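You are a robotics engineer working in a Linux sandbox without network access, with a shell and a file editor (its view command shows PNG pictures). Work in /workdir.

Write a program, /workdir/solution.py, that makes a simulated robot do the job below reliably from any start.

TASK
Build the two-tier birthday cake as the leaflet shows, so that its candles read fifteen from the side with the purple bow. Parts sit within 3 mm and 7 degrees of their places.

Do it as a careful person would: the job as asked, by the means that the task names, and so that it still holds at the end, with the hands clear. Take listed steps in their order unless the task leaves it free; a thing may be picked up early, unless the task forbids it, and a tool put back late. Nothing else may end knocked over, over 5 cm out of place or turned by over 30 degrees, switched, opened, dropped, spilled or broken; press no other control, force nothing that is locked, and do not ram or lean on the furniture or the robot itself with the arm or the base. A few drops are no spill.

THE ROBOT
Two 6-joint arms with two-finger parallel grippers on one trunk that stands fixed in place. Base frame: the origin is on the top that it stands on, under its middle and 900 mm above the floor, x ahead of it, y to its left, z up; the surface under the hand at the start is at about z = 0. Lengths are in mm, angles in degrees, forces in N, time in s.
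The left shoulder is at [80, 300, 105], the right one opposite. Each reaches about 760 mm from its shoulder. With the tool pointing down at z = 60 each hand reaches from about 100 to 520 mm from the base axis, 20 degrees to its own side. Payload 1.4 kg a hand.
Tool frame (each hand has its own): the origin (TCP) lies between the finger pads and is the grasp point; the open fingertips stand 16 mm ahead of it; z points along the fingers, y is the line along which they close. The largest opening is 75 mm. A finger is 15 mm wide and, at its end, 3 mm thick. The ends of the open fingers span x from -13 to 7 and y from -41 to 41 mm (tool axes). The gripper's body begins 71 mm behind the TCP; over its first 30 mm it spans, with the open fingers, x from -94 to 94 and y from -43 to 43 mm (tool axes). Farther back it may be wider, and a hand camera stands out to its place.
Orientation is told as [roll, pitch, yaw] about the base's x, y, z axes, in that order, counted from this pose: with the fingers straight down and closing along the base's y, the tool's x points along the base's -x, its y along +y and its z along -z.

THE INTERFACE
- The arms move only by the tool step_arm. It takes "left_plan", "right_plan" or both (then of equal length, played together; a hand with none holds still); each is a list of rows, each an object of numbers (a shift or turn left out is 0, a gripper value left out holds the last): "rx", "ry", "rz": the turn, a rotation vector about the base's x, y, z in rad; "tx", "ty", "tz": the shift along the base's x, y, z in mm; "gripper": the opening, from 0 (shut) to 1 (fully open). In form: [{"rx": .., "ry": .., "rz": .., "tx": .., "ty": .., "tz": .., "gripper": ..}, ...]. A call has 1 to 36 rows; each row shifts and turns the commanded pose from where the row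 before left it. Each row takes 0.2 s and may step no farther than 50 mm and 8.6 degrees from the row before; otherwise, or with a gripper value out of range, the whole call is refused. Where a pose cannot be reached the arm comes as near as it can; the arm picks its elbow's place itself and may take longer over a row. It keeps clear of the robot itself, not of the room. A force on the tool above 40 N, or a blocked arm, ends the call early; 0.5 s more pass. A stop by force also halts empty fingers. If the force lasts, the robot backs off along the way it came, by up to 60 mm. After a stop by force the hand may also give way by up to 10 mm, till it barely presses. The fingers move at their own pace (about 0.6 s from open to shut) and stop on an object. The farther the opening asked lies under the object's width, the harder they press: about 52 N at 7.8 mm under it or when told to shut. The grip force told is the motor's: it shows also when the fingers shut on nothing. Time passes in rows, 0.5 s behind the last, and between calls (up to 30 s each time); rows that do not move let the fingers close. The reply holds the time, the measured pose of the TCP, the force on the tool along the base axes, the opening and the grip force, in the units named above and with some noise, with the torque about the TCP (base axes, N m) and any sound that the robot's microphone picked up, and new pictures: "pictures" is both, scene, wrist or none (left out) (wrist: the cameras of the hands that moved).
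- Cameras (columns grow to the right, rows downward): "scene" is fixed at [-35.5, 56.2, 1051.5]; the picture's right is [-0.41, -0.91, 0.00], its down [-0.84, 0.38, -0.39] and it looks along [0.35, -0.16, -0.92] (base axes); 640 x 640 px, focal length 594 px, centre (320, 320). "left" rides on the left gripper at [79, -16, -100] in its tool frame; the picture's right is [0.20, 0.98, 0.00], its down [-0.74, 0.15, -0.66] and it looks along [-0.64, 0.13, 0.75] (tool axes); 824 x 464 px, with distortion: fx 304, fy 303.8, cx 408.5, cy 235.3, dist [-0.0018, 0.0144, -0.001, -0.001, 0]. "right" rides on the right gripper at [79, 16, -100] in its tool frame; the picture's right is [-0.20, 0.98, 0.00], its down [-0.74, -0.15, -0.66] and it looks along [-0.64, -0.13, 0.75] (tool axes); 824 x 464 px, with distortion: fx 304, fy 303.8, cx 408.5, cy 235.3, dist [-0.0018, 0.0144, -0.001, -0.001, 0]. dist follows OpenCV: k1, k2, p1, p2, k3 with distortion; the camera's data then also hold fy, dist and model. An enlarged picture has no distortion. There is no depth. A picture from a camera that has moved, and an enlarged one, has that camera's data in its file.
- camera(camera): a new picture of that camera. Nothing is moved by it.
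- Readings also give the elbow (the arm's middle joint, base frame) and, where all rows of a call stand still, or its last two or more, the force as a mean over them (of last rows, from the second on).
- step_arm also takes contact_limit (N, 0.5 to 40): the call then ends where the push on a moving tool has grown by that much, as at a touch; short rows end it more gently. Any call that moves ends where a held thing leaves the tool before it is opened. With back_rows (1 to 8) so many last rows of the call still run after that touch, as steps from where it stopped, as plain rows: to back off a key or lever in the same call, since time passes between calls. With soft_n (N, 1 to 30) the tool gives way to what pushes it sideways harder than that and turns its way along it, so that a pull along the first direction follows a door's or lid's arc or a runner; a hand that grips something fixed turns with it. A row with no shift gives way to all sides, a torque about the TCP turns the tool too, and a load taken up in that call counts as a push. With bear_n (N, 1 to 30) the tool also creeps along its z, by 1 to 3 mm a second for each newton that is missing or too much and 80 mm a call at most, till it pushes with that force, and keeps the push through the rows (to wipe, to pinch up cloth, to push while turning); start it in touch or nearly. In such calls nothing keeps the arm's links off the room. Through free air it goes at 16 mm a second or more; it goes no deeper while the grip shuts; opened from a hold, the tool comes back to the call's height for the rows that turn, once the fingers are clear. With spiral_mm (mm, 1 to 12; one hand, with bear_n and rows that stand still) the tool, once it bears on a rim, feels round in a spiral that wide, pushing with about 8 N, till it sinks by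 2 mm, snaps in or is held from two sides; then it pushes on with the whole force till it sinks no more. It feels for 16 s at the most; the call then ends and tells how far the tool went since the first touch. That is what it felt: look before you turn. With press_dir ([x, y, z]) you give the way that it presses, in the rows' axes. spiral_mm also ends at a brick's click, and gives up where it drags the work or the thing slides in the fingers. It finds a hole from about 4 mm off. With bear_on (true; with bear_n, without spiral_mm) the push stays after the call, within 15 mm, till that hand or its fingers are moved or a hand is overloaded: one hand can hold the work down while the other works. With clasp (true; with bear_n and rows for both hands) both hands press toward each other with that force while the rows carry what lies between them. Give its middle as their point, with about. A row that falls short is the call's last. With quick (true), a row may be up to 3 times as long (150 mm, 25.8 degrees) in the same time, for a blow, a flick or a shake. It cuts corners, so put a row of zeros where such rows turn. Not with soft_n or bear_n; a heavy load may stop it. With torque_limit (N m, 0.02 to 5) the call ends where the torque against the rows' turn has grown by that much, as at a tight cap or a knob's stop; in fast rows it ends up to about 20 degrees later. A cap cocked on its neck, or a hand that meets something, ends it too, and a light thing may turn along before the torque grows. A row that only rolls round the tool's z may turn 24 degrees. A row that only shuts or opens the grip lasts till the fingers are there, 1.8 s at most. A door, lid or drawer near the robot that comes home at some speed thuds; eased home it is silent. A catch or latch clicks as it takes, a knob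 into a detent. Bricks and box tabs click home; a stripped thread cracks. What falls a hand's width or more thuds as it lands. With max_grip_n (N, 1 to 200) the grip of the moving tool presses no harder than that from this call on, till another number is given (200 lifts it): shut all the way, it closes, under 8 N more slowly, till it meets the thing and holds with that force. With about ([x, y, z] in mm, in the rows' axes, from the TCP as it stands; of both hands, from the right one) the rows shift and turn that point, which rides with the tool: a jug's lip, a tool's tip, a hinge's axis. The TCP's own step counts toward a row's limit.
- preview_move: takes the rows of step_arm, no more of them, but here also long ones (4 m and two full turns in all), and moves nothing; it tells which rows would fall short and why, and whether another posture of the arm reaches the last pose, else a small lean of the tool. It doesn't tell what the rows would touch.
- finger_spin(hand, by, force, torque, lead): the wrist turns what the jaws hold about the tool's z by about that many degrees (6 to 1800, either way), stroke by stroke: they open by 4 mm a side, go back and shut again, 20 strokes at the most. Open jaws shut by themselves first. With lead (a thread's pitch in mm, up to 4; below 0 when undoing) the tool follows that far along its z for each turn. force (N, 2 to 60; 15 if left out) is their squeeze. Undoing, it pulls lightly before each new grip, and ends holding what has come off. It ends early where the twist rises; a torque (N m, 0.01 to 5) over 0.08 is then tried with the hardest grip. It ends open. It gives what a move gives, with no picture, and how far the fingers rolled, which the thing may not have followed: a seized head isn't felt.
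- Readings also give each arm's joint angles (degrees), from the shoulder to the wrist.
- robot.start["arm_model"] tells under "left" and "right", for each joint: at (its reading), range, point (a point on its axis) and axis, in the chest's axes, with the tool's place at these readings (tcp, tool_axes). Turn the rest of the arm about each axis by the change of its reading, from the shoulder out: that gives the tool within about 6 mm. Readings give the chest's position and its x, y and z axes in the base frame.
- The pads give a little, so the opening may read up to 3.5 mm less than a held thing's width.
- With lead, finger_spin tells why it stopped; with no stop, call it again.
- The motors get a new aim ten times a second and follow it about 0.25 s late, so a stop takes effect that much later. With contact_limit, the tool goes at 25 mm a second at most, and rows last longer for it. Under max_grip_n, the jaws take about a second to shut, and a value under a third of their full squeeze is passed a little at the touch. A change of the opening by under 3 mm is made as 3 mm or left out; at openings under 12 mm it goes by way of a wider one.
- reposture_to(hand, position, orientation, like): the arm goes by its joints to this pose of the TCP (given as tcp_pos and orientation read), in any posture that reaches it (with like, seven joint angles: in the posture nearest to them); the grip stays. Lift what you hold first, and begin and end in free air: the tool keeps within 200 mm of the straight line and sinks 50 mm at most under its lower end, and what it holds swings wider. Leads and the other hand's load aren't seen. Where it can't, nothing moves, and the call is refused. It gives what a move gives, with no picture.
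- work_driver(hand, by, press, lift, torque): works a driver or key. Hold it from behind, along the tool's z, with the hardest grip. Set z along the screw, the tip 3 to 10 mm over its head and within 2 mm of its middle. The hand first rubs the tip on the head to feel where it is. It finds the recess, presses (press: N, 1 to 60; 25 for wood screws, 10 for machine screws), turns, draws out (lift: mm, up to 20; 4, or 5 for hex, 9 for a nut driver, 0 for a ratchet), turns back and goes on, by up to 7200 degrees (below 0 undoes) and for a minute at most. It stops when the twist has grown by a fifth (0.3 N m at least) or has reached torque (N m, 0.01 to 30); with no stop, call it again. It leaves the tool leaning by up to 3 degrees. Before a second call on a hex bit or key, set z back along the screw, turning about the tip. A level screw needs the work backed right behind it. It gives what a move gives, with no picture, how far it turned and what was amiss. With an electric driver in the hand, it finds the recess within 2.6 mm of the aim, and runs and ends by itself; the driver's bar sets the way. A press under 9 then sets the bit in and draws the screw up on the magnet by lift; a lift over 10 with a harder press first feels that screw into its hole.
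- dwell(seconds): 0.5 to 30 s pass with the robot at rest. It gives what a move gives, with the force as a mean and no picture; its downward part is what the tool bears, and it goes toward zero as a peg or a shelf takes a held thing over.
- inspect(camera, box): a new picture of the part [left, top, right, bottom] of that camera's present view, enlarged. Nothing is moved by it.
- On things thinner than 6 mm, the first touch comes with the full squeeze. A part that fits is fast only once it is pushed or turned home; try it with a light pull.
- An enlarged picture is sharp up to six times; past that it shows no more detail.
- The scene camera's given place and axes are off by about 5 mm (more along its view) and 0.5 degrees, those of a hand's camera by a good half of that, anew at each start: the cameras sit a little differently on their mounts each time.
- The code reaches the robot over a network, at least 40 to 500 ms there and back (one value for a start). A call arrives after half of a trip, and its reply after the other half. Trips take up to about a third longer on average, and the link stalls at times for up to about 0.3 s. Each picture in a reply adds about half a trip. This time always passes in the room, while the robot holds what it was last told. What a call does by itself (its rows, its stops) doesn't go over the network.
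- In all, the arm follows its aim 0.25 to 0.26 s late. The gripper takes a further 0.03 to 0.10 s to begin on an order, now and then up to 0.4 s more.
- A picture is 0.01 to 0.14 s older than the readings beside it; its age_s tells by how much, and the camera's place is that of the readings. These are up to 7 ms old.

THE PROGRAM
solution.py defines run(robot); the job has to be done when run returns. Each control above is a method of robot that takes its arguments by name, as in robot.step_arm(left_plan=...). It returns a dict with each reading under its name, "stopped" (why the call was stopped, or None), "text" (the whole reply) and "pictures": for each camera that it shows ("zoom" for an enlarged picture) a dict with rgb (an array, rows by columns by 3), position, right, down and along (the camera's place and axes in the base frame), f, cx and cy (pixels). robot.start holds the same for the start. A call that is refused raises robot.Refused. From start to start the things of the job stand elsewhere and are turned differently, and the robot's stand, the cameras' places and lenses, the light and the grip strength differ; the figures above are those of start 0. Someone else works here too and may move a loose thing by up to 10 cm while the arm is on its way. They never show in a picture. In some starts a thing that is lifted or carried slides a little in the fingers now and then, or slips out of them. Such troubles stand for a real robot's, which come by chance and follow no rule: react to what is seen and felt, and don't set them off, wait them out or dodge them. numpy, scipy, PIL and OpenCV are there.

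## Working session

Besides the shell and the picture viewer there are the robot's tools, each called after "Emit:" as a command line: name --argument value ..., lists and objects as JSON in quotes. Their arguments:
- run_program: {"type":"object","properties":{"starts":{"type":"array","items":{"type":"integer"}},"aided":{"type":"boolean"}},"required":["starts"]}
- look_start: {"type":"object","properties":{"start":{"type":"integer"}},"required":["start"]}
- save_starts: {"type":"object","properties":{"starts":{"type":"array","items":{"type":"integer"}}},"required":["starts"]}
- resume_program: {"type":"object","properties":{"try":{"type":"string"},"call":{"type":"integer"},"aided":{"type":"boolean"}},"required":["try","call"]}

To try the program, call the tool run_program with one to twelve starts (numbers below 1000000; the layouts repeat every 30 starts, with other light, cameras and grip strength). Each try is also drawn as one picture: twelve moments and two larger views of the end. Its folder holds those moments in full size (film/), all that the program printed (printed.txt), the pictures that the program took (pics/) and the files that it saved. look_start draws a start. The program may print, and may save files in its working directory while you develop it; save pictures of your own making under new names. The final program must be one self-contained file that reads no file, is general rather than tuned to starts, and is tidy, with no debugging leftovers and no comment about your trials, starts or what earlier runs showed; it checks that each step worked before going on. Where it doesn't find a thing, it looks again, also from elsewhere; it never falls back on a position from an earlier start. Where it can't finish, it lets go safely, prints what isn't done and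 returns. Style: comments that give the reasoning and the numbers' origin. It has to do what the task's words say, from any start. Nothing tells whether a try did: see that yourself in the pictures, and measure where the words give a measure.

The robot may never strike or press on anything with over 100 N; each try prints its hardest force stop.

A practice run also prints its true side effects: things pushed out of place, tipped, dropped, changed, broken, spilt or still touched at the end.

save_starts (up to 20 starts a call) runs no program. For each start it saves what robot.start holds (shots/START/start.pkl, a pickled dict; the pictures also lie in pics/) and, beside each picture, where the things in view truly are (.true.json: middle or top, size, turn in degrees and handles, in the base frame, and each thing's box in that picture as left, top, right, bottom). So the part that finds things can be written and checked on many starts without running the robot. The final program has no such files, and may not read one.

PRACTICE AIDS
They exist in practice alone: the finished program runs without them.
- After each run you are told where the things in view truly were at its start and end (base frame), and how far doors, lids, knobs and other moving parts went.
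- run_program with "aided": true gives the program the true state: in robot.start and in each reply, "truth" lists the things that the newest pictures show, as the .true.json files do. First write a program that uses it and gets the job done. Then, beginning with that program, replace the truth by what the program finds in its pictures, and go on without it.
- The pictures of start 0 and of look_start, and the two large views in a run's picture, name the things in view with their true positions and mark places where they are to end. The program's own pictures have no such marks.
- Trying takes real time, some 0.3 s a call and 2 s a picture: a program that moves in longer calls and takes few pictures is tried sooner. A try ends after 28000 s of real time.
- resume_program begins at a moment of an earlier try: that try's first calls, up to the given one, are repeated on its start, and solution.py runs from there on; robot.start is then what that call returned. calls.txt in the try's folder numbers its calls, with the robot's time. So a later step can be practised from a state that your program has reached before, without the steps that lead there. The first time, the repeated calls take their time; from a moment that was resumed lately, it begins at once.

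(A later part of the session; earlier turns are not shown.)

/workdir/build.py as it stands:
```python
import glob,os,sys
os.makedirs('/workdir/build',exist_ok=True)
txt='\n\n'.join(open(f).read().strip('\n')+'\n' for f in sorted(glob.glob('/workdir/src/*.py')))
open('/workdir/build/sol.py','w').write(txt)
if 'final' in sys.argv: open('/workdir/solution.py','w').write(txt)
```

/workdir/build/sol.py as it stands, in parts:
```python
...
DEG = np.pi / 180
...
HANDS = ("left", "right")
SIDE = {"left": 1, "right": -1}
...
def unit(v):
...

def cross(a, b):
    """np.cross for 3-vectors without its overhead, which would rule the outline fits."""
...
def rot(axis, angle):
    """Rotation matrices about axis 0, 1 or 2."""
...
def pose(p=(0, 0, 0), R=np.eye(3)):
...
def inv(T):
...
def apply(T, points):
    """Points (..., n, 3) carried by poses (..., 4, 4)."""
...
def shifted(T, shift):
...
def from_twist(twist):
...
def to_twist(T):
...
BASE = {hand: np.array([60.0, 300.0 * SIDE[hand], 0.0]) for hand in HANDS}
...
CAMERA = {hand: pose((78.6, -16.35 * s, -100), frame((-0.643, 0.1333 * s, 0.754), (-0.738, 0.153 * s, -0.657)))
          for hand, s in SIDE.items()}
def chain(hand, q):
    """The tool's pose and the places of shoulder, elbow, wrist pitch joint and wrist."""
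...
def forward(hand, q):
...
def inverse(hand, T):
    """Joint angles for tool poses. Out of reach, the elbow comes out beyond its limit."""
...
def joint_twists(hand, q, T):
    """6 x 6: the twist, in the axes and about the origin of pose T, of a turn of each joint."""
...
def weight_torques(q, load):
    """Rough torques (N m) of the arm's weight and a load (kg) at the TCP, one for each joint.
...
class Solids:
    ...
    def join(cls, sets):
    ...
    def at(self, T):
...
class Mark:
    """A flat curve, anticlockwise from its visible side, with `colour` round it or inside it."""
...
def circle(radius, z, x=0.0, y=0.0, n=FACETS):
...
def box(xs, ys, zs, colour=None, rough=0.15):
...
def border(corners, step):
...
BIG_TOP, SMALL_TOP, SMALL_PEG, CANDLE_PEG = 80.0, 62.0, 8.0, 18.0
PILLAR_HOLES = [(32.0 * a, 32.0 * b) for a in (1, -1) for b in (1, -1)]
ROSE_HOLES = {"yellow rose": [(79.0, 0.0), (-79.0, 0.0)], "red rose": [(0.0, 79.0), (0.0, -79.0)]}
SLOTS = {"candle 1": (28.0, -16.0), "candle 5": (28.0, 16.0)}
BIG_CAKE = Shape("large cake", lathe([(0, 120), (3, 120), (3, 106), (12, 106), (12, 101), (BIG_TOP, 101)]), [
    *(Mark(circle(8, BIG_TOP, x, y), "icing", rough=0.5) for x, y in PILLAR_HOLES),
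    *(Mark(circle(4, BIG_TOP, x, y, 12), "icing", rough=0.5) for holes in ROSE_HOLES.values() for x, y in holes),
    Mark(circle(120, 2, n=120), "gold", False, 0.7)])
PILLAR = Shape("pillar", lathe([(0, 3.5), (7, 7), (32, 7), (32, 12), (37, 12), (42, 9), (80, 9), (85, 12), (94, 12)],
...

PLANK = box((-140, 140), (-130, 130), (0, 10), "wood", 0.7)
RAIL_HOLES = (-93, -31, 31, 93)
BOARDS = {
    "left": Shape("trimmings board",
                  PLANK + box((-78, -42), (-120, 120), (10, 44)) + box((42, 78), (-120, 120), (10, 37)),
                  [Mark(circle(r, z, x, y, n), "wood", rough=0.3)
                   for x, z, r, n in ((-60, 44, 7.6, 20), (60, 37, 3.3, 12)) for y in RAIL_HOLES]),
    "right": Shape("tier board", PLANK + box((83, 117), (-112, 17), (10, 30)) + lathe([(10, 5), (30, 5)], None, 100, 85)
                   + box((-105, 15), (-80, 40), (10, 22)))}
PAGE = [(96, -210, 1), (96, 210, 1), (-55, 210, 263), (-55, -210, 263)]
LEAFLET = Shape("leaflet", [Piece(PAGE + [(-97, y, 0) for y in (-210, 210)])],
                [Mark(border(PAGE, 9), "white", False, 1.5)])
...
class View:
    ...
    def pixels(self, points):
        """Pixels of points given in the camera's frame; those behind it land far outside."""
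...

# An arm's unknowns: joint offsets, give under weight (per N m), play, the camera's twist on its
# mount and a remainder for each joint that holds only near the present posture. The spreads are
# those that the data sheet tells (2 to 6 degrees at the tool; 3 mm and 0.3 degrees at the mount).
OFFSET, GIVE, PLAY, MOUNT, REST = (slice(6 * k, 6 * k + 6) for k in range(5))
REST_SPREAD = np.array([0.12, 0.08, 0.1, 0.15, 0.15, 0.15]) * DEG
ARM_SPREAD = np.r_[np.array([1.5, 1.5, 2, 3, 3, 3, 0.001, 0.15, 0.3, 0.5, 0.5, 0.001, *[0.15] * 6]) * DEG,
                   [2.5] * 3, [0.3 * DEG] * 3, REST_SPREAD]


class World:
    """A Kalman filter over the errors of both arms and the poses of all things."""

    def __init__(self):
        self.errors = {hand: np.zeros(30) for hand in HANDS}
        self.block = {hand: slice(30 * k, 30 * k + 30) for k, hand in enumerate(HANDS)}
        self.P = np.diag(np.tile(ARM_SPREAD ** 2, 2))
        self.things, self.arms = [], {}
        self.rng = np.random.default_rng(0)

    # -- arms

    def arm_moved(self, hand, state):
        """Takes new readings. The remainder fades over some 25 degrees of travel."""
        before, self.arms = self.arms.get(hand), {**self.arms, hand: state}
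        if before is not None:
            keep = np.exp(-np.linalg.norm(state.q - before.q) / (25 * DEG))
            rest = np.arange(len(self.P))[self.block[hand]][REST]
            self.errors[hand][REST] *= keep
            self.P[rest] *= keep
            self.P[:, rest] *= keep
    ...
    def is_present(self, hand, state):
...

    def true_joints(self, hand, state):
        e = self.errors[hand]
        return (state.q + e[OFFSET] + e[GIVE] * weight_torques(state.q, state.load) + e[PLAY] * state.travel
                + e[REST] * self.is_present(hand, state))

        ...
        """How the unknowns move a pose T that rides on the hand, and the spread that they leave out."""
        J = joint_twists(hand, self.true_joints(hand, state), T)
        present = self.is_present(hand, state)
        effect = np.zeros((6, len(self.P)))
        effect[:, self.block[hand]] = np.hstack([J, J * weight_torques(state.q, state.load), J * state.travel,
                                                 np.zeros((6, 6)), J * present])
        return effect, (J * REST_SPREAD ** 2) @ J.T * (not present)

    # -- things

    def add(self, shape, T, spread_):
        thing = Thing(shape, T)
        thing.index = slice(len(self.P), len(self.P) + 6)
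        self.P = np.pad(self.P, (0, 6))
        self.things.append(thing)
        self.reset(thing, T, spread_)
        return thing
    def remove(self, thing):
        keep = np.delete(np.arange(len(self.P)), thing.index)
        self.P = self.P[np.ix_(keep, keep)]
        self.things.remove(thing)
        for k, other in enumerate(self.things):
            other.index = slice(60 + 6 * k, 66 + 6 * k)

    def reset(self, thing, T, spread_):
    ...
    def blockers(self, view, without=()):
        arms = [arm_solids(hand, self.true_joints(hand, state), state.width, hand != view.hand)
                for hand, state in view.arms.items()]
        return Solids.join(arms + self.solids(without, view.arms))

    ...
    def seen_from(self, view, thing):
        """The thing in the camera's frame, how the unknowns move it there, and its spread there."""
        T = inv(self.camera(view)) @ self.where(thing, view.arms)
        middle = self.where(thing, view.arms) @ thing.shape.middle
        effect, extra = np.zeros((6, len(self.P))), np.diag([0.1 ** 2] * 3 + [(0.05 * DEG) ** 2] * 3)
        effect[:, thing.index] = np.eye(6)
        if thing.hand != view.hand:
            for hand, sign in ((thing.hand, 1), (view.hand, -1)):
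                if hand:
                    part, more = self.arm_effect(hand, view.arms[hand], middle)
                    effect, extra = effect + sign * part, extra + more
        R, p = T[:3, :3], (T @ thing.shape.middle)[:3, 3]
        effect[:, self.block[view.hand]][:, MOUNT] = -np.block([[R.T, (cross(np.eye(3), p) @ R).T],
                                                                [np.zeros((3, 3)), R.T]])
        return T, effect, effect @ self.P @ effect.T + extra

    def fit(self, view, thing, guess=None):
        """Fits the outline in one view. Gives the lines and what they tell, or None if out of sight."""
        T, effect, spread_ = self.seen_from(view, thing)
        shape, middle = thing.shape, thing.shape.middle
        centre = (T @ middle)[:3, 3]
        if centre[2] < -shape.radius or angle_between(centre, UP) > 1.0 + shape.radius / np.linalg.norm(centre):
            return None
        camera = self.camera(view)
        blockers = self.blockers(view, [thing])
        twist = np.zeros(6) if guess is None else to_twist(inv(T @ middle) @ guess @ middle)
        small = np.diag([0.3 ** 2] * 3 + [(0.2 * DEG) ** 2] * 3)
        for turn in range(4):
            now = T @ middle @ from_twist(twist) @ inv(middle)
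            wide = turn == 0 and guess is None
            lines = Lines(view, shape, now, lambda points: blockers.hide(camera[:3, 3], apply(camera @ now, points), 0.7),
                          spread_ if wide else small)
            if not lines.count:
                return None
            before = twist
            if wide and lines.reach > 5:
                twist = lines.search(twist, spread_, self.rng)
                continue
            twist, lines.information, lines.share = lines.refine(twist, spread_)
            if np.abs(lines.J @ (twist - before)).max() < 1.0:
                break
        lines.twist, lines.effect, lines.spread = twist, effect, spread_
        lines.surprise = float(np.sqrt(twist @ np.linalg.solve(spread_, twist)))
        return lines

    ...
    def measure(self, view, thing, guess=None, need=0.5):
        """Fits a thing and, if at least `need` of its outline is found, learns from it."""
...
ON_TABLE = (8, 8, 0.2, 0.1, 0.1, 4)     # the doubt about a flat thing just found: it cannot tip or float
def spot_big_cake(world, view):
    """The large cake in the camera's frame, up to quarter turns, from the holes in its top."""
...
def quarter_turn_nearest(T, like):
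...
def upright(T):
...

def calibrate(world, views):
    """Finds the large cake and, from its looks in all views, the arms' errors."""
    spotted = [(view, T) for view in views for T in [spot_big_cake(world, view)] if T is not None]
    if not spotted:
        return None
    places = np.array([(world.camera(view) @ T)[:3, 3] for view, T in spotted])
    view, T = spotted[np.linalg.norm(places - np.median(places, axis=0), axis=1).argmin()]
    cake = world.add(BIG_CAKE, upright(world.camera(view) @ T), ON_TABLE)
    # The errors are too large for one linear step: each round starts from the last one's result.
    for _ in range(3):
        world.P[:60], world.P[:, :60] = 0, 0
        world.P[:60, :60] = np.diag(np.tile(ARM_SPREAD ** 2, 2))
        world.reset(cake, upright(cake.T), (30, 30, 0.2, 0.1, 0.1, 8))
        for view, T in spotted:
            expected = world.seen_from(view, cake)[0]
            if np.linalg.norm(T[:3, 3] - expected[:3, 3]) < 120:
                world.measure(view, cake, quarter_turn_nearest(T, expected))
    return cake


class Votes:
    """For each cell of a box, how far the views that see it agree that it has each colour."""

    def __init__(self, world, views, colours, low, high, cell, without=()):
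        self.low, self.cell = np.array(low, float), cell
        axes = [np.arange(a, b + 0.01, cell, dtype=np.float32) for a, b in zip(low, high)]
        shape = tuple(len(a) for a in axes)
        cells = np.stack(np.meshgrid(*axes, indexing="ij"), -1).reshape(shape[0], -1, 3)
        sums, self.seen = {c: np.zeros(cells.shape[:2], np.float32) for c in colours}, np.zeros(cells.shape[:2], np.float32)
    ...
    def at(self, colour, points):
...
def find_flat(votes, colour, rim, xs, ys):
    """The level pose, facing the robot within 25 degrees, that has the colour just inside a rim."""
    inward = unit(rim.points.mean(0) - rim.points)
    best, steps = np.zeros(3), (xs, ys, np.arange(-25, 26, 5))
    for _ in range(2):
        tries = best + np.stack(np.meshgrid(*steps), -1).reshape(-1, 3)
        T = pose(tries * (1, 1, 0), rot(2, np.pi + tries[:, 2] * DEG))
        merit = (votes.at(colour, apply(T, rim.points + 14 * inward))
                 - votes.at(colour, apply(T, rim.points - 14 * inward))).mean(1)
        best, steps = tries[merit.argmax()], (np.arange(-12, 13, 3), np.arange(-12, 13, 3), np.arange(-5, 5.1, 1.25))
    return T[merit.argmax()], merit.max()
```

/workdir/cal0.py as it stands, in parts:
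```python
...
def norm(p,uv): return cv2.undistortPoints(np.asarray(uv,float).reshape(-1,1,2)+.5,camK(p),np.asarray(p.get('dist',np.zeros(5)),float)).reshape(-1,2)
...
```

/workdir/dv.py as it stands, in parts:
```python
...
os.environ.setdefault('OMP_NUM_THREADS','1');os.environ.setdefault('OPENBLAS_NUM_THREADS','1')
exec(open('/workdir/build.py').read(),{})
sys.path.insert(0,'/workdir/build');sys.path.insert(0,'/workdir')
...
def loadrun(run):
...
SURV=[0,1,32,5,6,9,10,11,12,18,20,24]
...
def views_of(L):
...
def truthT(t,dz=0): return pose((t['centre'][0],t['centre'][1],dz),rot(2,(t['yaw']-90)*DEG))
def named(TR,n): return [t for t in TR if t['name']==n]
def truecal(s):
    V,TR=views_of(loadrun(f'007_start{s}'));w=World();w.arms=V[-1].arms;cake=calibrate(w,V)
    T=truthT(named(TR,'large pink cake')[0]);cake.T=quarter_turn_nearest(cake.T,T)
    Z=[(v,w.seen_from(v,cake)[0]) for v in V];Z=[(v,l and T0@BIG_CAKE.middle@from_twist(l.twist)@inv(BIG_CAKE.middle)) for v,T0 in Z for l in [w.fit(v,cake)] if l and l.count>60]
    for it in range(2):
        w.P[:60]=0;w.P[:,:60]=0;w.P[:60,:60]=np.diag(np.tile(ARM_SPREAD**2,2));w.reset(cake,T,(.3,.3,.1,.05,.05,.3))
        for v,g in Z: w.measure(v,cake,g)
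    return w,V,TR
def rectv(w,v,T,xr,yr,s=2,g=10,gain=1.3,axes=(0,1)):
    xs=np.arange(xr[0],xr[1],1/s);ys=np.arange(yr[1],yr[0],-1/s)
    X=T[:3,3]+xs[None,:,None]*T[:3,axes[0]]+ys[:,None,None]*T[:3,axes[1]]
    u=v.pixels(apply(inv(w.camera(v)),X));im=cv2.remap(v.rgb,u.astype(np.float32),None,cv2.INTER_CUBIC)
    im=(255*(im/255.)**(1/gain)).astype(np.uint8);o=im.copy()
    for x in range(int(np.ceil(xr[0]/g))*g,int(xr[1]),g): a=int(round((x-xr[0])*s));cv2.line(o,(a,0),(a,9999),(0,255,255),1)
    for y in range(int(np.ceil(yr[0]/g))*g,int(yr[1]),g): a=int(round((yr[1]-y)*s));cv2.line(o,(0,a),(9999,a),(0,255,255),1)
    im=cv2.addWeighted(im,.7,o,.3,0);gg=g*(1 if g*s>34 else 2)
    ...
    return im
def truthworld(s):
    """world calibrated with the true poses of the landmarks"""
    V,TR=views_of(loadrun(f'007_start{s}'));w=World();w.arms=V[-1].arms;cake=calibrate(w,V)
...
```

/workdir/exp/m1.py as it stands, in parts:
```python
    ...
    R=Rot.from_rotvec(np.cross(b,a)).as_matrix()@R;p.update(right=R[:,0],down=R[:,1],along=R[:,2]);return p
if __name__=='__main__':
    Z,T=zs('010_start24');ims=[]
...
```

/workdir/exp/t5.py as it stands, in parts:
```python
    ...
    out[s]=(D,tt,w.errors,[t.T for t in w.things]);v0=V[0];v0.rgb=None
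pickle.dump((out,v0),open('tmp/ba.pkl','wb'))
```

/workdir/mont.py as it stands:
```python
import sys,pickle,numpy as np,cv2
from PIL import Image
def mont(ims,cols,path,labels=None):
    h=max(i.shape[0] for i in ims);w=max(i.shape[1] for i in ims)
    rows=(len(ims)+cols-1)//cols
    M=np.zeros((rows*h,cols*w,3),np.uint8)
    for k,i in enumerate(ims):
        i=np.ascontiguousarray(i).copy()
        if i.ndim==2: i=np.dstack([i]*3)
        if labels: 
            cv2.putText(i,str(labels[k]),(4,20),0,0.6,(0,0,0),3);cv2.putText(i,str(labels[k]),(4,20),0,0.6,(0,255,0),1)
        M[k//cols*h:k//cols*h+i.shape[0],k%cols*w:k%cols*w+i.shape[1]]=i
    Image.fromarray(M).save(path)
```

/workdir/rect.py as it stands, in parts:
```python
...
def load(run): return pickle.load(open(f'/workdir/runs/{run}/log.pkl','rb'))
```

```bash
cd /workdir; cat > exp/ba.py <<'E'
import sys;sys.path.insert(0,'/workdir')
from dv import *
out,v0=pickle.load(open('tmp/ba.pkl','rb'))
SH=[BIG_CAKE,BOARDS['left'],BOARDS['right'],LEAFLET]
SN=['a','b','rimr','rimz','r1x','r1z','r1p','r2x','r2z','r2p','px','py','pz','Lbx','Lbz','Ltx','Ltz','Ly']
def dshape(k,X):
    d=np.zeros((len(X),3,len(SN)));I=SN.index;x,y,z=X.T
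    if k==0:
        r=np.hypot(x,y);m=r<60;d[m,0,0]=np.sign(x[m]);d[m,1,0]=np.sign(y[m])
        m=(r>60)&(r<100);d[m,0,1]=np.round(x[m]/79);d[m,1,1]=np.round(y[m]/79)
        m=r>100;d[m,0,2]=x[m]/120;d[m,1,2]=y[m]/120;d[m,2,3]=1
    elif k<3:
        for m,o in ((z>40,4),((z>30)&(z<40),7)): d[m,0,o]=1;d[m,2,o+1]=1;d[m,1,o+2]=np.round(y[m]/31)/2
        m=z<11;d[m,0,10]=x[m]/140;d[m,1,11]=y[m]/130;d[m,2,12]=z[m]/10
    else:
        t=(z-1)/262;d[:,0,13]=1-t;d[:,2,14]=1-t;d[:,0,15]=t;d[:,2,16]=t;d[:,1,17]=y/210
    return d
def system(s,ds,x,cfg):
    D,tt,E,TT=out[s];n=len(x);H=np.zeros((n+len(SN),)*2);g=np.zeros(n+len(SN));res=[];rests=[]
    for i in sorted({d[0] for d in D}):
        dd=[d for d in D if d[0]==i];h=dd[0][2];st=dd[0][3];o=36*HANDS.index(h);e=x[o:o+36];tq=weight_torques(st.q,0)
        rest=cfg['rest'].setdefault((s,i),np.zeros(6))
        q=st.q+e[:6]+e[6:12]*tq+e[12:18]*st.travel+rest;Bp=pose(BASE[h]);B=Bp@from_twist(e[24:30])@inv(Bp)
        C0=forward(h,q)@CAMERA[h]@from_twist(e[18:24]);C=B@C0;Jq=joint_twists(h,q,C0);Js=[];rs=[];ws=[]
        for m,(_,k,_,_,X,U,N,tr,no) in enumerate(dd):
            dS=dshape(k,X);X=X+dS@ds;y=x[72+3*k:75+3*k];T=tt[k]@pose((y[0],y[1],0),rot(2,y[2]));Pc=apply(inv(C)@T,X)
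            f=lambda P:(v0.pixels(P)*N).sum(1);r=(U*N).sum(1)-f(Pc);G=np.stack([(f(Pc+1e-3*a)-f(Pc))/1e-3 for a in np.eye(3)],1)
            Jc=-np.c_[G,np.cross(Pc,G)];Go=G@(inv(C)@T)[:3,:3];Gw=G@C[:3,:3].T;Pw=apply(T,X)-BASE[h]
            J=np.zeros((len(X),n+len(SN)+6+4));A=Jc@Jq
            J[:,o:o+30]=np.c_[A,A*tq,A*st.travel,Jc,-Gw,-np.cross(Pw,Gw)]
            J[:,72+3*k:75+3*k]=np.c_[Go[:,:2],np.cross(X,Go)[:,2]];J[:,n:n+len(SN)]=np.einsum('ni,nis->ns',Go,dS);J[:,-10:-4]=A;J[:,-4+k]=1
            w=tr/no**2*min(1,25/len(X))/(1+(r/no/cfg['c'])**2);Js.append(J);rs.append(r);ws.append(w);res.append((k,r[tr>.6]))
        J,r,w=np.vstack(Js),np.concatenate(rs),np.concatenate(ws);Hh=(J.T*w)@J;gg=J.T@(w*r)
        pr=np.r_[1/(REST_SPREAD*cfg['rs'])**2,[1/.09]*4];Hh[-10:,-10:]+=np.diag(pr);gg[-10:-4]-=pr[:6]*rest
        K=np.linalg.solve(Hh[-10:,-10:],np.c_[Hh[-10:,:-10],gg[-10:]]);H+=Hh[:-10,:-10]-Hh[:-10,-10:]@K[:,:-1];g+=gg[:-10]-Hh[:-10,-10:]@K[:,-1];rests.append((i,K))
    sd=np.r_[np.tile(np.r_[ARM_SPREAD[:24],cfg['base'],[1]*6],2),np.tile(cfg['thing'],4)]
    H[:n,:n]+=np.diag(1/sd**2);g[:n]-=x/sd**2
    return H,g,res,rests
def solve(cfg,S=SURV):
    X={}
    for s in S:
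        D,tt,E,TT=out[s];X[s]=np.r_[E['left'][:24],np.zeros(12),E['right'][:24],np.zeros(12),np.concatenate([to_twist(inv(a)@b)[[0,1,5]] for a,b in zip(tt,TT)])]
    ds=np.zeros(len(SN));n=84;cfg['rest']={}
    for it in range(7):
        cfg['c']=30 if it<3 else 2
        Z={s:system(s,ds,X[s],cfg) for s in S};A=np.eye(len(SN))/cfg['shape']**2;b=-ds/cfg['shape']**2;Ks={}
        for s,(H,g,_,_) in Z.items():
            K=Ks[s]=np.linalg.solve(H[:n,:n],np.c_[H[:n,n:],g[:n]]);A=A+H[n:,n:]-H[n:,:n]@K[:,:-1];b=b+g[n:]-H[n:,:n]@K[:,-1]
        d=np.linalg.solve(A,b);ds+=d
        for s in S:
            dx=Ks[s][:,-1]-Ks[s][:,:-1]@d;X[s]+=dx
            for i,K in Z[s][3]: cfg['rest'][s,i]+=(K[:,-1]-K[:,:-1]@np.r_[dx,d])[:6]
    print('med res',[np.median(np.abs(np.concatenate([r for s in S for kk,r in Z[s][2] if kk==k]))).round(2) for k in range(4)],'rest rms',np.sqrt(np.mean(np.array(list(cfg['rest'].values()))**2,0))/DEG)
    print(' '.join('%s %.2f'%(a,b) for a,b in zip(SN,ds)));return X
if __name__=='__main__':
    tiny=[1e-3]*3+[1e-5]*3
    for name,cfg in (('free things',dict(base=tiny,thing=[30,30,.2],shape=3,rs=1)),('true things',dict(base=tiny,thing=[.3,.3,.005],shape=3,rs=1)),('true, free base',dict(base=[20]*3+[.03]*3,thing=[.3,.3,.005],shape=3,rs=1))):
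        print(name);X=solve(cfg)
    for s,x in X.items(): print(s,*[np.r_[x[o:o+6]/DEG,x[o+24:o+27],x[o+27:o+29]/DEG].round(1) for o in (0,36)])
    A=np.array([x[o:o+36] for x in X.values() for o in (0,36)])
    print('give',A[:,6:12].mean(0)/DEG,A[:,6:12].std(0)/DEG,'play',A[:,12:18].mean(0)/DEG,A[:,12:18].std(0)/DEG,'mount',A[:,18:21].mean(0),A[:,18:21].std(0),A[:,21:24].mean(0)/DEG,A[:,21:24].std(0)/DEG)
E
python3 exp/ba.py
```

```text
free things
med res [np.float64(0.44), np.float64(0.25), np.float64(0.28), np.float64(0.24)] rest rms [0.08 0.04 0.05 0.1  0.13 0.12]
a 0.11 b 0.20 rimr 0.45 rimz 0.89 r1x -0.75 r1z -1.37 r1p 0.35 r2x 0.04 r2z -1.99 r2p 0.33 px -0.09 py -0.02 pz -2.43 Lbx 0.36 Lbz 1.79 Ltx -0.67 Ltz 2.35 Ly 1.67
true things
med res [np.float64(0.49), np.float64(0.29), np.float64(0.36), np.float64(0.28)] rest rms [0.13 0.05 0.07 0.15 0.24 0.21]
a -0.01 b -0.09 rimr -0.09 rimz 1.19 r1x -0.65 r1z -1.18 r1p -0.02 r2x -0.61 r2z -1.79 r2p -0.01 px -1.12 py -0.91 pz -1.85 Lbx 0.33 Lbz 2.16 Ltx -0.59 Ltz 0.98 Ly 0.71
true, free base
med res [np.float64(0.39), np.float64(0.25), np.float64(0.23), np.float64(0.2)] rest rms [0.05 0.02 0.04 0.08 0.08 0.08]
a -0.07 b -0.24 rimr -0.23 rimz 1.55 r1x -0.15 r1z -0.61 r1p 0.03 r2x 0.00 r2z -1.75 r2p 0.04 px -0.82 py -0.91 pz -1.58 Lbx 0.23 Lbz 2.86 Ltx 1.27 Ltz 2.61 Ly 0.44
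0 [ 0.1  0.2 -0.   0.  -0.7 -1.3  4.6 -0.5 -2.3  0.1 -1.3] [-0.1  0.2 -1.7 -0.4 -0.2  6.5 -2.8  7.3 -1.4  0.3 -0.9]
1 [-0.1  0.  -0.6  3.2  1.3 -1.3 13.9 -2.2 -6.4  0.2 -0.8] [-0.1  0.2 -0.7  2.   1.   3.7 11.3  0.6 -6.  -0.  -1.1]
32 [ 0.2  0.5 -1.   0.6 -1.2  2.7  1.7  3.5 -3.6  0.2 -1. ] [ 0.1 -0.5 -0.9 -1.5 -0.6  5.  -5.7  3.3 -3.6 -0.  -0.7]
5 [-0.3 -0.1 -0.8 -1.7  1.6  1.4 -4.8 -0.2  0.2 -0.1 -1.1] [ 0.2 -0.6  0.3 -2.  -1.1 -2.8 -8.6 -2.9 -3.  -0.4 -0.3]
6 [-0.   0.6  0.1 -1.6  0.3 -0.9 -3.3 -0.  -0.3  0.1 -1.5] [ 0.3 -0.  -0.8  3.6 -2.7  0.3 17.2  4.1 -3.   0.3 -0.8]
9 [ 0.2  0.5 -0.9 -0.4 -1.   2.9 -3.7  2.8 -2.   0.1 -0.9] [ 0.2 -0.4 -0.6  3.  -0.7  3.  12.   0.6 -5.4 -0.  -0.6]
10 [-0.1  0.2 -0.1 -0.2  0.8  3.1  2.4  1.5 -2.1  0.1 -1.1] [ 0.3 -0.5 -0.6 -2.1 -2.   2.  -7.7  4.7 -0.4  0.2 -0.5]
11 [ 0.4  0.1 -0.3 -1.9 -2.7  0.4 -5.5  2.9  0.   0.2 -1. ] [ 0.2 -0.  -0.5  0.2 -1.8 -0.1  3.7  1.9 -3.5  0.1 -1. ]
12 [ 0.   0.1 -0.3  0.2 -0.  -3.3  5.9 -2.1 -1.5  0.1 -1.3] [ 0.1  0.2 -1.   2.4 -0.5  2.1 12.4  2.6 -5.5 -0.1 -1.3]
18 [  0.1  -0.1  -0.7  -4.2  -1.6  -1.  -17.3   0.8   1.1   0.1  -0.6] [ 0.   0.5 -0.5  3.7 -0.7  3.  18.1  4.4 -4.4  0.2 -1.4]
20 [-0.2  0.3 -0.9 -1.9  1.9 -0.4 -2.6 -1.8  0.2  0.  -1.6] [ 0.2 -0.2 -0.5  0.6 -1.4  2.5  3.7  3.  -4.1  0.2 -0.8]
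24 [-0.2  0.2  0.5 -0.2  1.8 -2.3  3.  -3.8 -1.1 -0.2 -1.4] [ -0.1  -1.5  -0.4  -5.6   0.3  -0.  -26.4  -0.4  -1.1  -0.5   0.6]
give [0.   0.07 0.15 0.26 0.4  0.  ] [0.   0.01 0.11 0.12 0.26 0.  ] play [-0.16 -0.03 -0.01 -0.06 -0.1  -0.09] [0.05 0.07 0.05 0.04 0.03 0.04] mount [ 0.1  -0.8   0.34] [1.33 1.8  3.72] [-0.02  0.02  0.  ] [0.13 0.14 0.12]
```

```bash
cd /workdir; python3 - <<'E'
s=open('exp/ba.py').read()
s=s.replace("np.r_[ARM_SPREAD[:24],cfg['base'],[1]*6]","np.r_[ARM_SPREAD[:18],[cfg.get('mount',2.5)]*3,ARM_SPREAD[21:24],cfg['base'],cfg.get('link',[1e-3]*6)]")
s=s.replace("C0=forward(h,q)@CAMERA[h]@from_twist(e[18:24]);","""F,pts=chain(h,q);ac=rot(2,q[0]);LD=np.array([unit(pts[1]-pts[0]),unit(pts[2]-pts[1]),unit(pts[3]-pts[2]),ac[:,0],ac[:,1],np.cross(unit(pts[3]-pts[2]),ac[:,1])]).T
        C0=pose(LD@e[30:36])@F@CAMERA[h]@from_twist(e[18:24]);""")
s=s.replace("J[:,o:o+30]=np.c_[A,A*tq,A*st.travel,Jc,-Gw,-np.cross(Pw,Gw)]","J[:,o:o+36]=np.c_[A,A*tq,A*st.travel,Jc,-Gw,-np.cross(Pw,Gw),-Gw@LD]")
s=s.replace("res.append((k,r[tr>.6]))","res.append((k,r[tr>.6]));cfg['chi']+=(w*r*r).sum()")
s=s.replace("cfg['c']=30 if it<3 else 2","cfg['c']=30 if it<3 else 2;cfg['chi']=0")
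s=s.replace("    print('med res',[np.median(np.abs(np.concatenate([r for s in S for kk,r in Z[s][2] if kk==k]))).round(2) for k in range(4)],","    print('chi',round(cfg['chi']),'rest',round(((np.array(list(cfg['rest'].values()))/REST_SPREAD)**2).sum()),")
a=s.index("    for name,cfg in")
s=s[:a]+'''    t=[.3,.3,.005]
    for name,cfg in (('none',dict(base=tiny)),('mount',dict(base=tiny,mount=20)),('shift',dict(base=[20]*3+[1e-5]*3)),('tilt',dict(base=[1e-3]*3+[.03]*3)),('base',dict(base=[20]*3+[.03]*3)),('links',dict(base=tiny,link=[15]*6)),('links+mount',dict(base=tiny,link=[15]*6,mount=20)),('all',dict(base=[20]*3+[.03]*3,link=[15]*6,mount=20))):
        cfg.update(thing=t,shape=3,rs=1);print(name,end=' ');X=solve(cfg,SURV[:8]+[18,24])
        if name in('links+mount','all','mount'):
            for s in (1,18,24):
                for o in (0,36): x=X[s][o:];print('   ',s,(x[:6]/DEG).round(1),'mount',(CAMERA['left'][:3,:3]@x[18:21]).round(1),'base',x[24:27].round(1),(x[27:29]/DEG).round(1),'link',x[30:36].round(1))
'''
s=s.replace("    print(' '.join('%s %.2f'%(a,b) for a,b in zip(SN,ds)));return X","    cfg['ds']=' '.join('%s %.2f'%(a,b) for a,b in zip(SN,ds));return X")
open('exp/ba.py','w').write(s)
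E
python3 exp/ba.py
```

```text
none chi 5478 rest 1831 rest rms [0.14 0.05 0.07 0.15 0.24 0.22]
mount chi 5462 rest 1833 rest rms [0.14 0.05 0.07 0.15 0.24 0.22]
    1 [-0.4  1.9 -2.2  2.7  1.3 -1.3] mount [-2.8  2.6  5.4] base [ 0. -0. -0.] [0. 0.] link [ 0.  0. -0.  0. -0.  0.]
    1 [-0.2  0.3 -1.4  0.6  1.   3.7] mount [-6.9 -1.6  3.7] base [ 0.  0. -0.] [-0. -0.] link [-0.  0. -0.  0.  0. -0.]
    18 [-0.3 -3.3  2.  -3.9 -1.2 -0.7] mount [ 4.8 -1.9 -2. ] base [-0. -0. -0.] [ 0. -0.] link [-0. -0.  0. -0. -0. -0.]
    18 [ 0.6  2.5 -3.8  3.3 -0.7  2.6] mount [-0.1 -1.4  8.8] base [0. 0. 0.] [-0.  0.] link [ 0.  0. -0.  0.  0.  0.]
    24 [-0.9  0.  -0.5  1.   1.9 -2. ] mount [-0.7  1.2  5. ] base [-0. -0.  0.] [ 0. -0.] link [ 0.  0. -0.  0. -0.  0.]
    24 [ 0.1 -4.7  5.4 -4.5 -0.2 -0.3] mount [ 0.1  1.3 -7.1] base [-0.  0. -0.] [-0. -0.] link [ 0. -0.  0. -0.  0. -0.]
shift chi 4203 rest 587 rest rms [0.08 0.03 0.05 0.09 0.13 0.12]
tilt chi 4709 rest 1794 rest rms [0.11 0.03 0.06 0.15 0.26 0.24]
base chi 3987 rest 272 rest rms [0.06 0.02 0.03 0.07 0.07 0.08]
links chi 4899 rest 1648 rest rms [0.13 0.04 0.05 0.14 0.24 0.22]
links+mount chi 4899 rest 1640 rest rms [0.13 0.04 0.05 0.14 0.24 0.22]
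    1 [-0.2 -0.6 -0.2  1.8  1.3 -1.6] mount [-2.   2.8  5.4] base [ 0. -0. -0.] [0. 0.] link [-1.2  3.  -5.9 10.5 -1.9 -4.2]
    1 [-0.3  0.   0.8 -2.2  1.   3.8] mount [-5.7 -1.6  2.7] base [ 0.  0. -0.] [ 0. -0.] link [ -4.9  12.4 -17.7   4.8   0.4 -14.1]
    18 [-0.1 -0.2 -1.1 -3.6 -1.3 -0.9] mount [ 3.3 -1.7 -2.2] base [-0. -0.  0.] [ 0. -0.] link [ -0.   -5.9   2.4 -10.1  -0.9   2.6]
    18 [-0.1  0.1  1.7 -1.8 -0.5  3. ] mount [ 2.9 -0.3  5.9] base [ 0.  0. -0.] [0. 0.] link [ -4.6   8.4 -27.8  15.1   2.6 -11.4]
    24 [-0.5 -0.3  0.5 -0.4  1.9 -2.3] mount [-0.5  2.2  3.2] base [-0. -0.  0.] [ 0. -0.] link [ 2.6  2.7 -1.6  0.1 -3.5 -3.2]
    24 [-0.1 -3.4 -1.2  1.  -0.4 -0. ] mount [-4.6  0.7 -6.2] base [-0.  0. -0.] [-0. -0.] link [  5.3  13.   39.1 -17.5   4.1 -10.5]
all chi 3945 rest 238 rest rms [0.06 0.02 0.03 0.06 0.07 0.08]
    1 [-0.1  0.   0.3  2.2  1.3 -1.2] mount [0.1 1.8 0. ] base [14.  -0.8 -5.4] [ 0.2 -0.8] link [-0.1  2.8 -3.2 -0.4 -1.6 -3.2]
    1 [-0.2  0.3 -0.3  1.6  0.9  3.9] mount [-5.6 -0.2  2.3] base [11.  -0.3 -7.3] [ 0.2 -1.1] link [-3.9  3.5 -7.  -1.   2.4 -0.7]
    18 [ 0.1 -0.3 -1.2 -3.2 -1.7 -1. ] mount [ 0.5 -0.3  4. ] base [-18.3  -0.5   0.5] [ 0.1 -0.5] link [-4.1  2.1 -0.4  1.6  1.6 -0.1]
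    18 [ 0.   0.7  0.5  2.4 -0.7  3. ] mount [2.1 1.1 2.5] base [18.1  3.9 -5.1] [ 0.2 -1.4] link [-2.6 -1.  -8.7  0.3  0.7  1.1]
    24 [-0.2  0.6  0.4  0.1  1.8 -2.3] mount [0.2 1.9 1.6] base [ 3.6 -4.3 -2.3] [-0.2 -1.4] link [-0.5  3.5  0.5 -2.7  0.8 -1.4]
    24 [-0.1 -1.8 -1.3 -4.4  0.3 -0. ] mount [-1.7  0.1  0. ] base [-27.1   0.5  -0.2] [-0.5  0.6] link [ -2.6  10.3   2.2   2.7  -1.3 -10.7]
```

```bash
cd /workdir
python3 - <<'E'
s=open('src/c_vision.py').read()
a=s.index("# An arm's unknowns");b=s.index("    # -- arms")
s=s[:a]+'''# An arm's unknowns: joint offsets, give under weight (per N m), play, the camera's twist on its
# mount, the twist of the arm's foot, and a remainder for each joint that holds only near the
# present posture. Means and spreads are those that calibrations of this robot come to.
OFFSET, GIVE, PLAY, MOUNT, FOOT, REST = (slice(6 * k, 6 * k + 6) for k in range(6))
REST_SPREAD = np.array([0.12, 0.06, 0.08, 0.14, 0.14, 0.15]) * DEG
ARM_MEAN = np.r_[np.array([0, 0, -0.5, 0, 0, 0, 0, 0.07, 0.15, 0.26, 0.4, 0, -0.16, -0.03, 0, -0.06, -0.1, -0.09]) * DEG,
                 np.zeros(10), -1 * DEG, np.zeros(7)]
ARM_SPREAD = np.r_[np.array([0.4, 0.8, 1, 3, 2, 3, 0.001, 0.06, 0.15, 0.25, 0.4, 0.001, *[0.06] * 6]) * DEG,
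                   [2.5] * 3, [0.25 * DEG] * 3, 15, 6, 5, 0.4 * DEG, 0.6 * DEG, 0.01 * DEG, REST_SPREAD]
ARMS_SIZE = 2 * len(ARM_MEAN)


def carry(T):
    """6 x 6: a frame's twist as the twist of a pose T that rides on it."""
    R, p = T[:3, :3], T[:3, 3]
    return np.block([[R.T, (cross(np.eye(3), p) @ R).T], [np.zeros((3, 3)), R.T]])


class World:
    """A Kalman filter over the errors of both arms and the poses of all things."""

    def __init__(self):
        self.errors = {hand: ARM_MEAN.copy() for hand in HANDS}
        self.block = {"left": slice(0, ARMS_SIZE // 2), "right": slice(ARMS_SIZE // 2, ARMS_SIZE)}
        self.P = np.diag(np.tile(ARM_SPREAD ** 2, 2))
        self.things, self.arms = [], {}
        self.rng = np.random.default_rng(0)

'''+s[b:]
a=s.index("    def true_joints(");b=s.index("    # -- things")
s=s[:a]+'''    def forget_arms(self):
        self.P[:ARMS_SIZE], self.P[:, :ARMS_SIZE] = 0, 0
        self.P[:ARMS_SIZE, :ARMS_SIZE] = np.diag(np.tile(ARM_SPREAD ** 2, 2))

    def foot(self, hand):
        return pose(BASE[hand]) @ from_twist(self.errors[hand][FOOT]) @ pose(-BASE[hand])

    def slip(self, hand, q, load, travel=0, rest=0):
        """By how much the joints truly stand off the readings q."""
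        e = self.errors[hand]
        return e[OFFSET] + e[GIVE] * weight_torques(q, load) + e[PLAY] * travel + e[REST] * rest

    def true_joints(self, hand, state):
        return state.q + self.slip(hand, state.q, state.load, state.travel, self.is_present(hand, state))

    def tool(self, hand, arms=None):
        return self.foot(hand) @ forward(hand, self.true_joints(hand, (arms or self.arms)[hand]))

    def chain_at(self, hand, q, load=0.0):
        """Where the tool and the joints truly are at readings q (..., 6)."""
        tool, points = chain(hand, q + self.slip(hand, q, load))
        return self.foot(hand) @ tool, apply(self.foot(hand), points)

    def readings_for(self, hand, T, load=0.0, travel=0, rest=0):
        """What the joints read when the tool truly stands at poses T (..., 4, 4)."""
        q = inverse(hand, inv(self.foot(hand)) @ T)
        return q - self.slip(hand, q - self.errors[hand][OFFSET], load, travel, rest)

    def mount(self, hand):
        return CAMERA[hand] @ from_twist(self.errors[hand][MOUNT])

    def camera(self, view):
        return self.tool(view.hand, view.arms) @ self.mount(view.hand)

    def arm_effect(self, hand, state, T):
        """How the unknowns move a pose T that rides on the hand, and the spread that they leave out."""
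        T = inv(self.foot(hand)) @ T
        J = joint_twists(hand, self.true_joints(hand, state), T)
        present = self.is_present(hand, state)
        effect = np.zeros((6, len(self.P)))
        effect[:, self.block[hand]] = np.hstack([J, J * weight_torques(state.q, state.load), J * state.travel,
                                                 np.zeros((6, 6)), carry(shifted(T, -BASE[hand])), J * present])
        return effect, (J * REST_SPREAD ** 2) @ J.T * (not present)

    def arm_solids(self, hand, state, with_camera=True):
        return arm_solids(hand, self.true_joints(hand, state), state.width, with_camera).at(self.foot(hand))

'''+s[b:]
s=s.replace("other.index = slice(60 + 6 * k, 66 + 6 * k)","other.index = slice(ARMS_SIZE + 6 * k, ARMS_SIZE + 6 * k + 6)")
s=s.replace('''        arms = [arm_solids(hand, self.true_joints(hand, state), state.width, hand != view.hand)
                for hand, state in view.arms.items()]''','''        arms = [self.arm_solids(hand, state, hand != view.hand) for hand, state in view.arms.items()]''')
s=s.replace('''        R, p = T[:3, :3], (T @ thing.shape.middle)[:3, 3]
        effect[:, self.block[view.hand]][:, MOUNT] = -np.block([[R.T, (cross(np.eye(3), p) @ R).T],
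                                                                [np.zeros((3, 3)), R.T]])
''','''        effect[:, self.block[view.hand]][:, MOUNT] = -carry(T @ thing.shape.middle)
''')
s=s.replace("        lines.twist, lines.effect, lines.spread = twist, effect, spread_\n","        lines.twist, lines.effect, lines.spread = twist, effect, spread_\n        lines.T = T @ middle @ from_twist(twist) @ inv(middle)\n")
open('src/c_vision.py','w').write(s)
s=open('src/b_shapes.py').read()
s=s.replace('[(79.0, 0.0), (-79.0, 0.0)], "red rose": [(0.0, 79.0), (0.0, -79.0)]','[(78.8, 0.0), (-78.8, 0.0)], "red rose": [(0.0, 78.8), (0.0, -78.8)]').replace('(32.0 * a, 32.0 * b)','(31.9 * a, 31.9 * b)')
s=s.replace('Mark(circle(120, 2, n=120)','Mark(circle(119.8, 3.5, n=120)').replace('box((-140, 140), (-130, 130), (0, 10), "wood", 0.7)','box((-139.3, 139.3), (-129.3, 129.3), (0, 9), "wood", 0.7)').replace('(10, 37)','(9, 36)').replace('(10, 44)','(9, 44)').replace('((-60, 44, 7.6, 20), (60, 37, 3.3, 12))','((-60, 43.5, 7.6, 20), (60, 35.4, 3.3, 12))').replace('PAGE = [(96, -210, 1), (96, 210, 1), (-55, 210, 263), (-55, -210, 263)]','PAGE = [(96, -210, 3), (96, 210, 3), (-54, 210, 265), (-54, -210, 265)]')
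open('src/b_shapes.py','w').write(s)
s=open('src/d_find.py').read()
a=s.index('def calibrate');b=s.index('class Votes')
s=s[:a]+s[b:]+'''

def recalibrate(world, fits):
    """Learns all anew from earlier fits: the arms' errors are too large for one linear step."""
    world.forget_arms()
    for thing in world.things:
        world.reset(thing, upright(thing.T), (30, 30, 0.2, 0.1, 0.1, 8))
    for view, thing, T in fits:
        world.measure(view, thing, T)


def find_landmarks(world, views):
    """Finds the large cake, the boards and the leaflet and, from their looks, the arms' errors."""
    spotted = [(view, T) for view in views for T in [spot_big_cake(world, view)] if T is not None]
    if not spotted:
        return None
    places = np.array([(world.camera(view) @ T)[:3, 3] for view, T in spotted])
    view, T = spotted[np.linalg.norm(places - np.median(places, axis=0), axis=1).argmin()]
    cake = world.add(BIG_CAKE, upright(world.camera(view) @ T), ON_TABLE)
    expected = [world.seen_from(view, cake)[0] for view, _ in spotted]
    fits = [(view, cake, quarter_turn_nearest(T, near)) for (view, T), near in zip(spotted, expected)
            if np.linalg.norm(T[:3, 3] - near[:3, 3]) < 120]
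    for _ in range(2):
        recalibrate(world, fits)

    votes = Votes(world, views, ["wood", "white"], (60, -700, 8), (800, 640, 280), 12)
    plank = border([(140, -130, 10), (140, 130, 10), (-140, 130, 10), (-140, -130, 10)], 30)
    searches = [(BOARDS[hand], "wood", plank, np.arange(160, 600, 15), SIDE[hand] * np.arange(60, 600, 15))
                for hand in HANDS]
    searches.append((LEAFLET, "white", border(PAGE, 45), np.arange(400, 700, 15), np.arange(-450, 250, 15)))
    for shape, *search in searches:
        T, merit = find_flat(votes, *search)
        if merit > 0.25:
            world.add(shape, T, ON_TABLE)
    for _ in range(2):
        fitted = {(view, thing) for view, thing, _ in fits}
        for view, thing in itertools.product(views, world.things):
            lines = None if (view, thing) in fitted else world.measure(view, thing, need=0.6)
            if lines is not None and lines.share >= 0.6:
                fits.append((view, thing, lines.T))
        recalibrate(world, fits)
    return cake
'''
s=s.replace("inward = unit(rim.points.mean(0) - rim.points)","inward = unit(rim.mean(0) - rim)").replace("rim.points + 14","rim + 14").replace("rim.points - 14","rim - 14")
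open('src/d_find.py','w').write(s)
s=open('dv.py').read()
a=s.index('def truecal');b=s.index('def rectv');s=s[:a]+s[b:s.index('def truthworld')]
s+='''
def surveyed(s):
    V,TR=views_of(loadrun(f'007_start{s}'));w=World();w.arms=V[-1].arms;cake=find_landmarks(w,V)
    tt=[truthT(named(TR,n)[0]) for n in ('large pink cake','dark trimmings board','dark tier board','leaflet')]
    cake.T=quarter_turn_nearest(cake.T,tt[0])
    a=np.array([complex(*T[:2,3]) for T in tt]);b=np.array([complex(*t.T[:2,3]) for t in w.things[:4]])
    r=((b-b.mean())*np.conj(a-a.mean())).sum();r/=abs(r);o=b.mean()-r*a.mean()
    w.G=pose((o.real,o.imag,0),rot(2,np.angle(r)));w.tt=tt   # true frame -> estimated frame
    return w,V,TR
'''
open('dv.py','w').write(s)
E
cat > exp/t6.py <<'E'
import sys;sys.path.insert(0,'/workdir')
from dv import *
for s in SURV:
    t0=time.process_time();w,V,TR=surveyed(s)
    print(s,round(time.process_time()-t0,1),(to_twist(w.G)*[1,1,1,1,1,57])[[0,1,5]].round(1),*[(to_twist(inv(w.G@T)@t.T)*[1,1,1,1,1,57])[[0,1,5]].round(1) for T,t in zip(w.tt,w.things)],'start tcp err',*[((inv(w.G)@w.tool(h,V[0].arms))[:3,3]-forward(h,V[0].arms[h].q)[:3,3]).round(0) for h in HANDS])
    pickle.dump((w,V,TR),open(f'tmp/w{s}.pkl','wb'))
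E
python3 exp/t6.py
```

```text
0 3.6 [-1.7 -4.7 -0. ] [-0.   0.6 -0. ] [-0.2 -0.3  0.1] [ 0.1 -0.   0.4] [ 0.1 -0.3 -0. ] start tcp err [ 0.  0. -0.] [-0. -0. -1.]
1 3.0 [-11.6  -0.1   0.4] [-0.1  0.4  0.2] [-0.1 -0.2  0.1] [0.3 0.1 0.1] [-0.2 -0.3 -0. ] start tcp err [-0.  0. -1.] [-0. -1.  0.]
32 3.0 [ 3.6 -2.5 -0.4] [-0.2  0.3 -0.1] [-0.1 -0.3  0. ] [ 0.5  0.3 -0. ] [-0.1 -0.4  0.1] start tcp err [ 1. -1. -2.] [-2.  0.  0.]
5 3.2 [ 5.9  0.9 -0.1] [-0.8 -0.5 -0.3] [0.1 0.1 0.2] [ 0.6 -0.1  0. ] [-0.1 -0.6  0.5] start tcp err [-1. -0.  2.] [ 1.  0. -4.]
6 3.6 [-9.3  0.1 -0.3] [-0.1 -0.2 -0. ] [-0.4 -0.5  0.2] [-0.1  1.   0.1] [ 0.6 -0.3 -0. ] start tcp err [-1.  1.  1.] [-1. -1.  1.]
9 3.3 [-5.4  0.9 -0.5] [0.1 0.1 0.2] [-0.4 -0.4  0.1] [ 0.2  0.7 -0.3] [ 0.2 -0.5 -0.4] start tcp err [ 0. -1. -0.] [-1. -1.  1.]
10 2.8 [-0.1 -2.5 -0.2] [-0.4  0.6  0.2] [-0.1 -0.7  0. ] [ 0.6  0.5 -0.3] [-0.1 -0.4  0.1] start tcp err [ 0. -0. -1.] [-0.  1. -1.]
11 2.7 [-2.7 -1.4 -0.7] [-0.   0.6  0.1] [-0.2 -0.6  0.5] [0.2 0.3 0.1] [-0.  -0.3 -0.5] start tcp err [0. 0. 1.] [-1. -1. -1.]
12 2.8 [-12.5  -1.5  -0.1] [0.4 0.1 0.2] [-0.3 -0.5  0. ] [-0.   0.5  0.1] [-0.  -0.1 -0. ] start tcp err [0. 1. 1.] [-1.  0. -1.]
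18 2.7 [-3.  -2.4 -0.4] [ 0.3 -0.6  0.3] [-0.  -0.4  0.2] [ 0.2  0.8 -0.3] [ 0.5 -0.1  0.2] start tcp err [ 1. -1. -1.] [-0. -0. -0.]
20 2.8 [ 0.6  0.3 -0. ] [ 0.5 -0.  -0.3] [-0.  -0.4  0.2] [0.4 0.6 0.5] [ 0.1 -0.3 -0. ] start tcp err [-1.  1. -0.] [-1. -1. -3.]
24 2.9 [10.2  1.7  0.3] [-0.3  0.2  0.3] [-0.1 -0.6  0.1] [ 0.2  0.5 -0.1] [ 0.2 -0.1  0.3] start tcp err [0. 2. 2.] [-0.  1. -6.]
```

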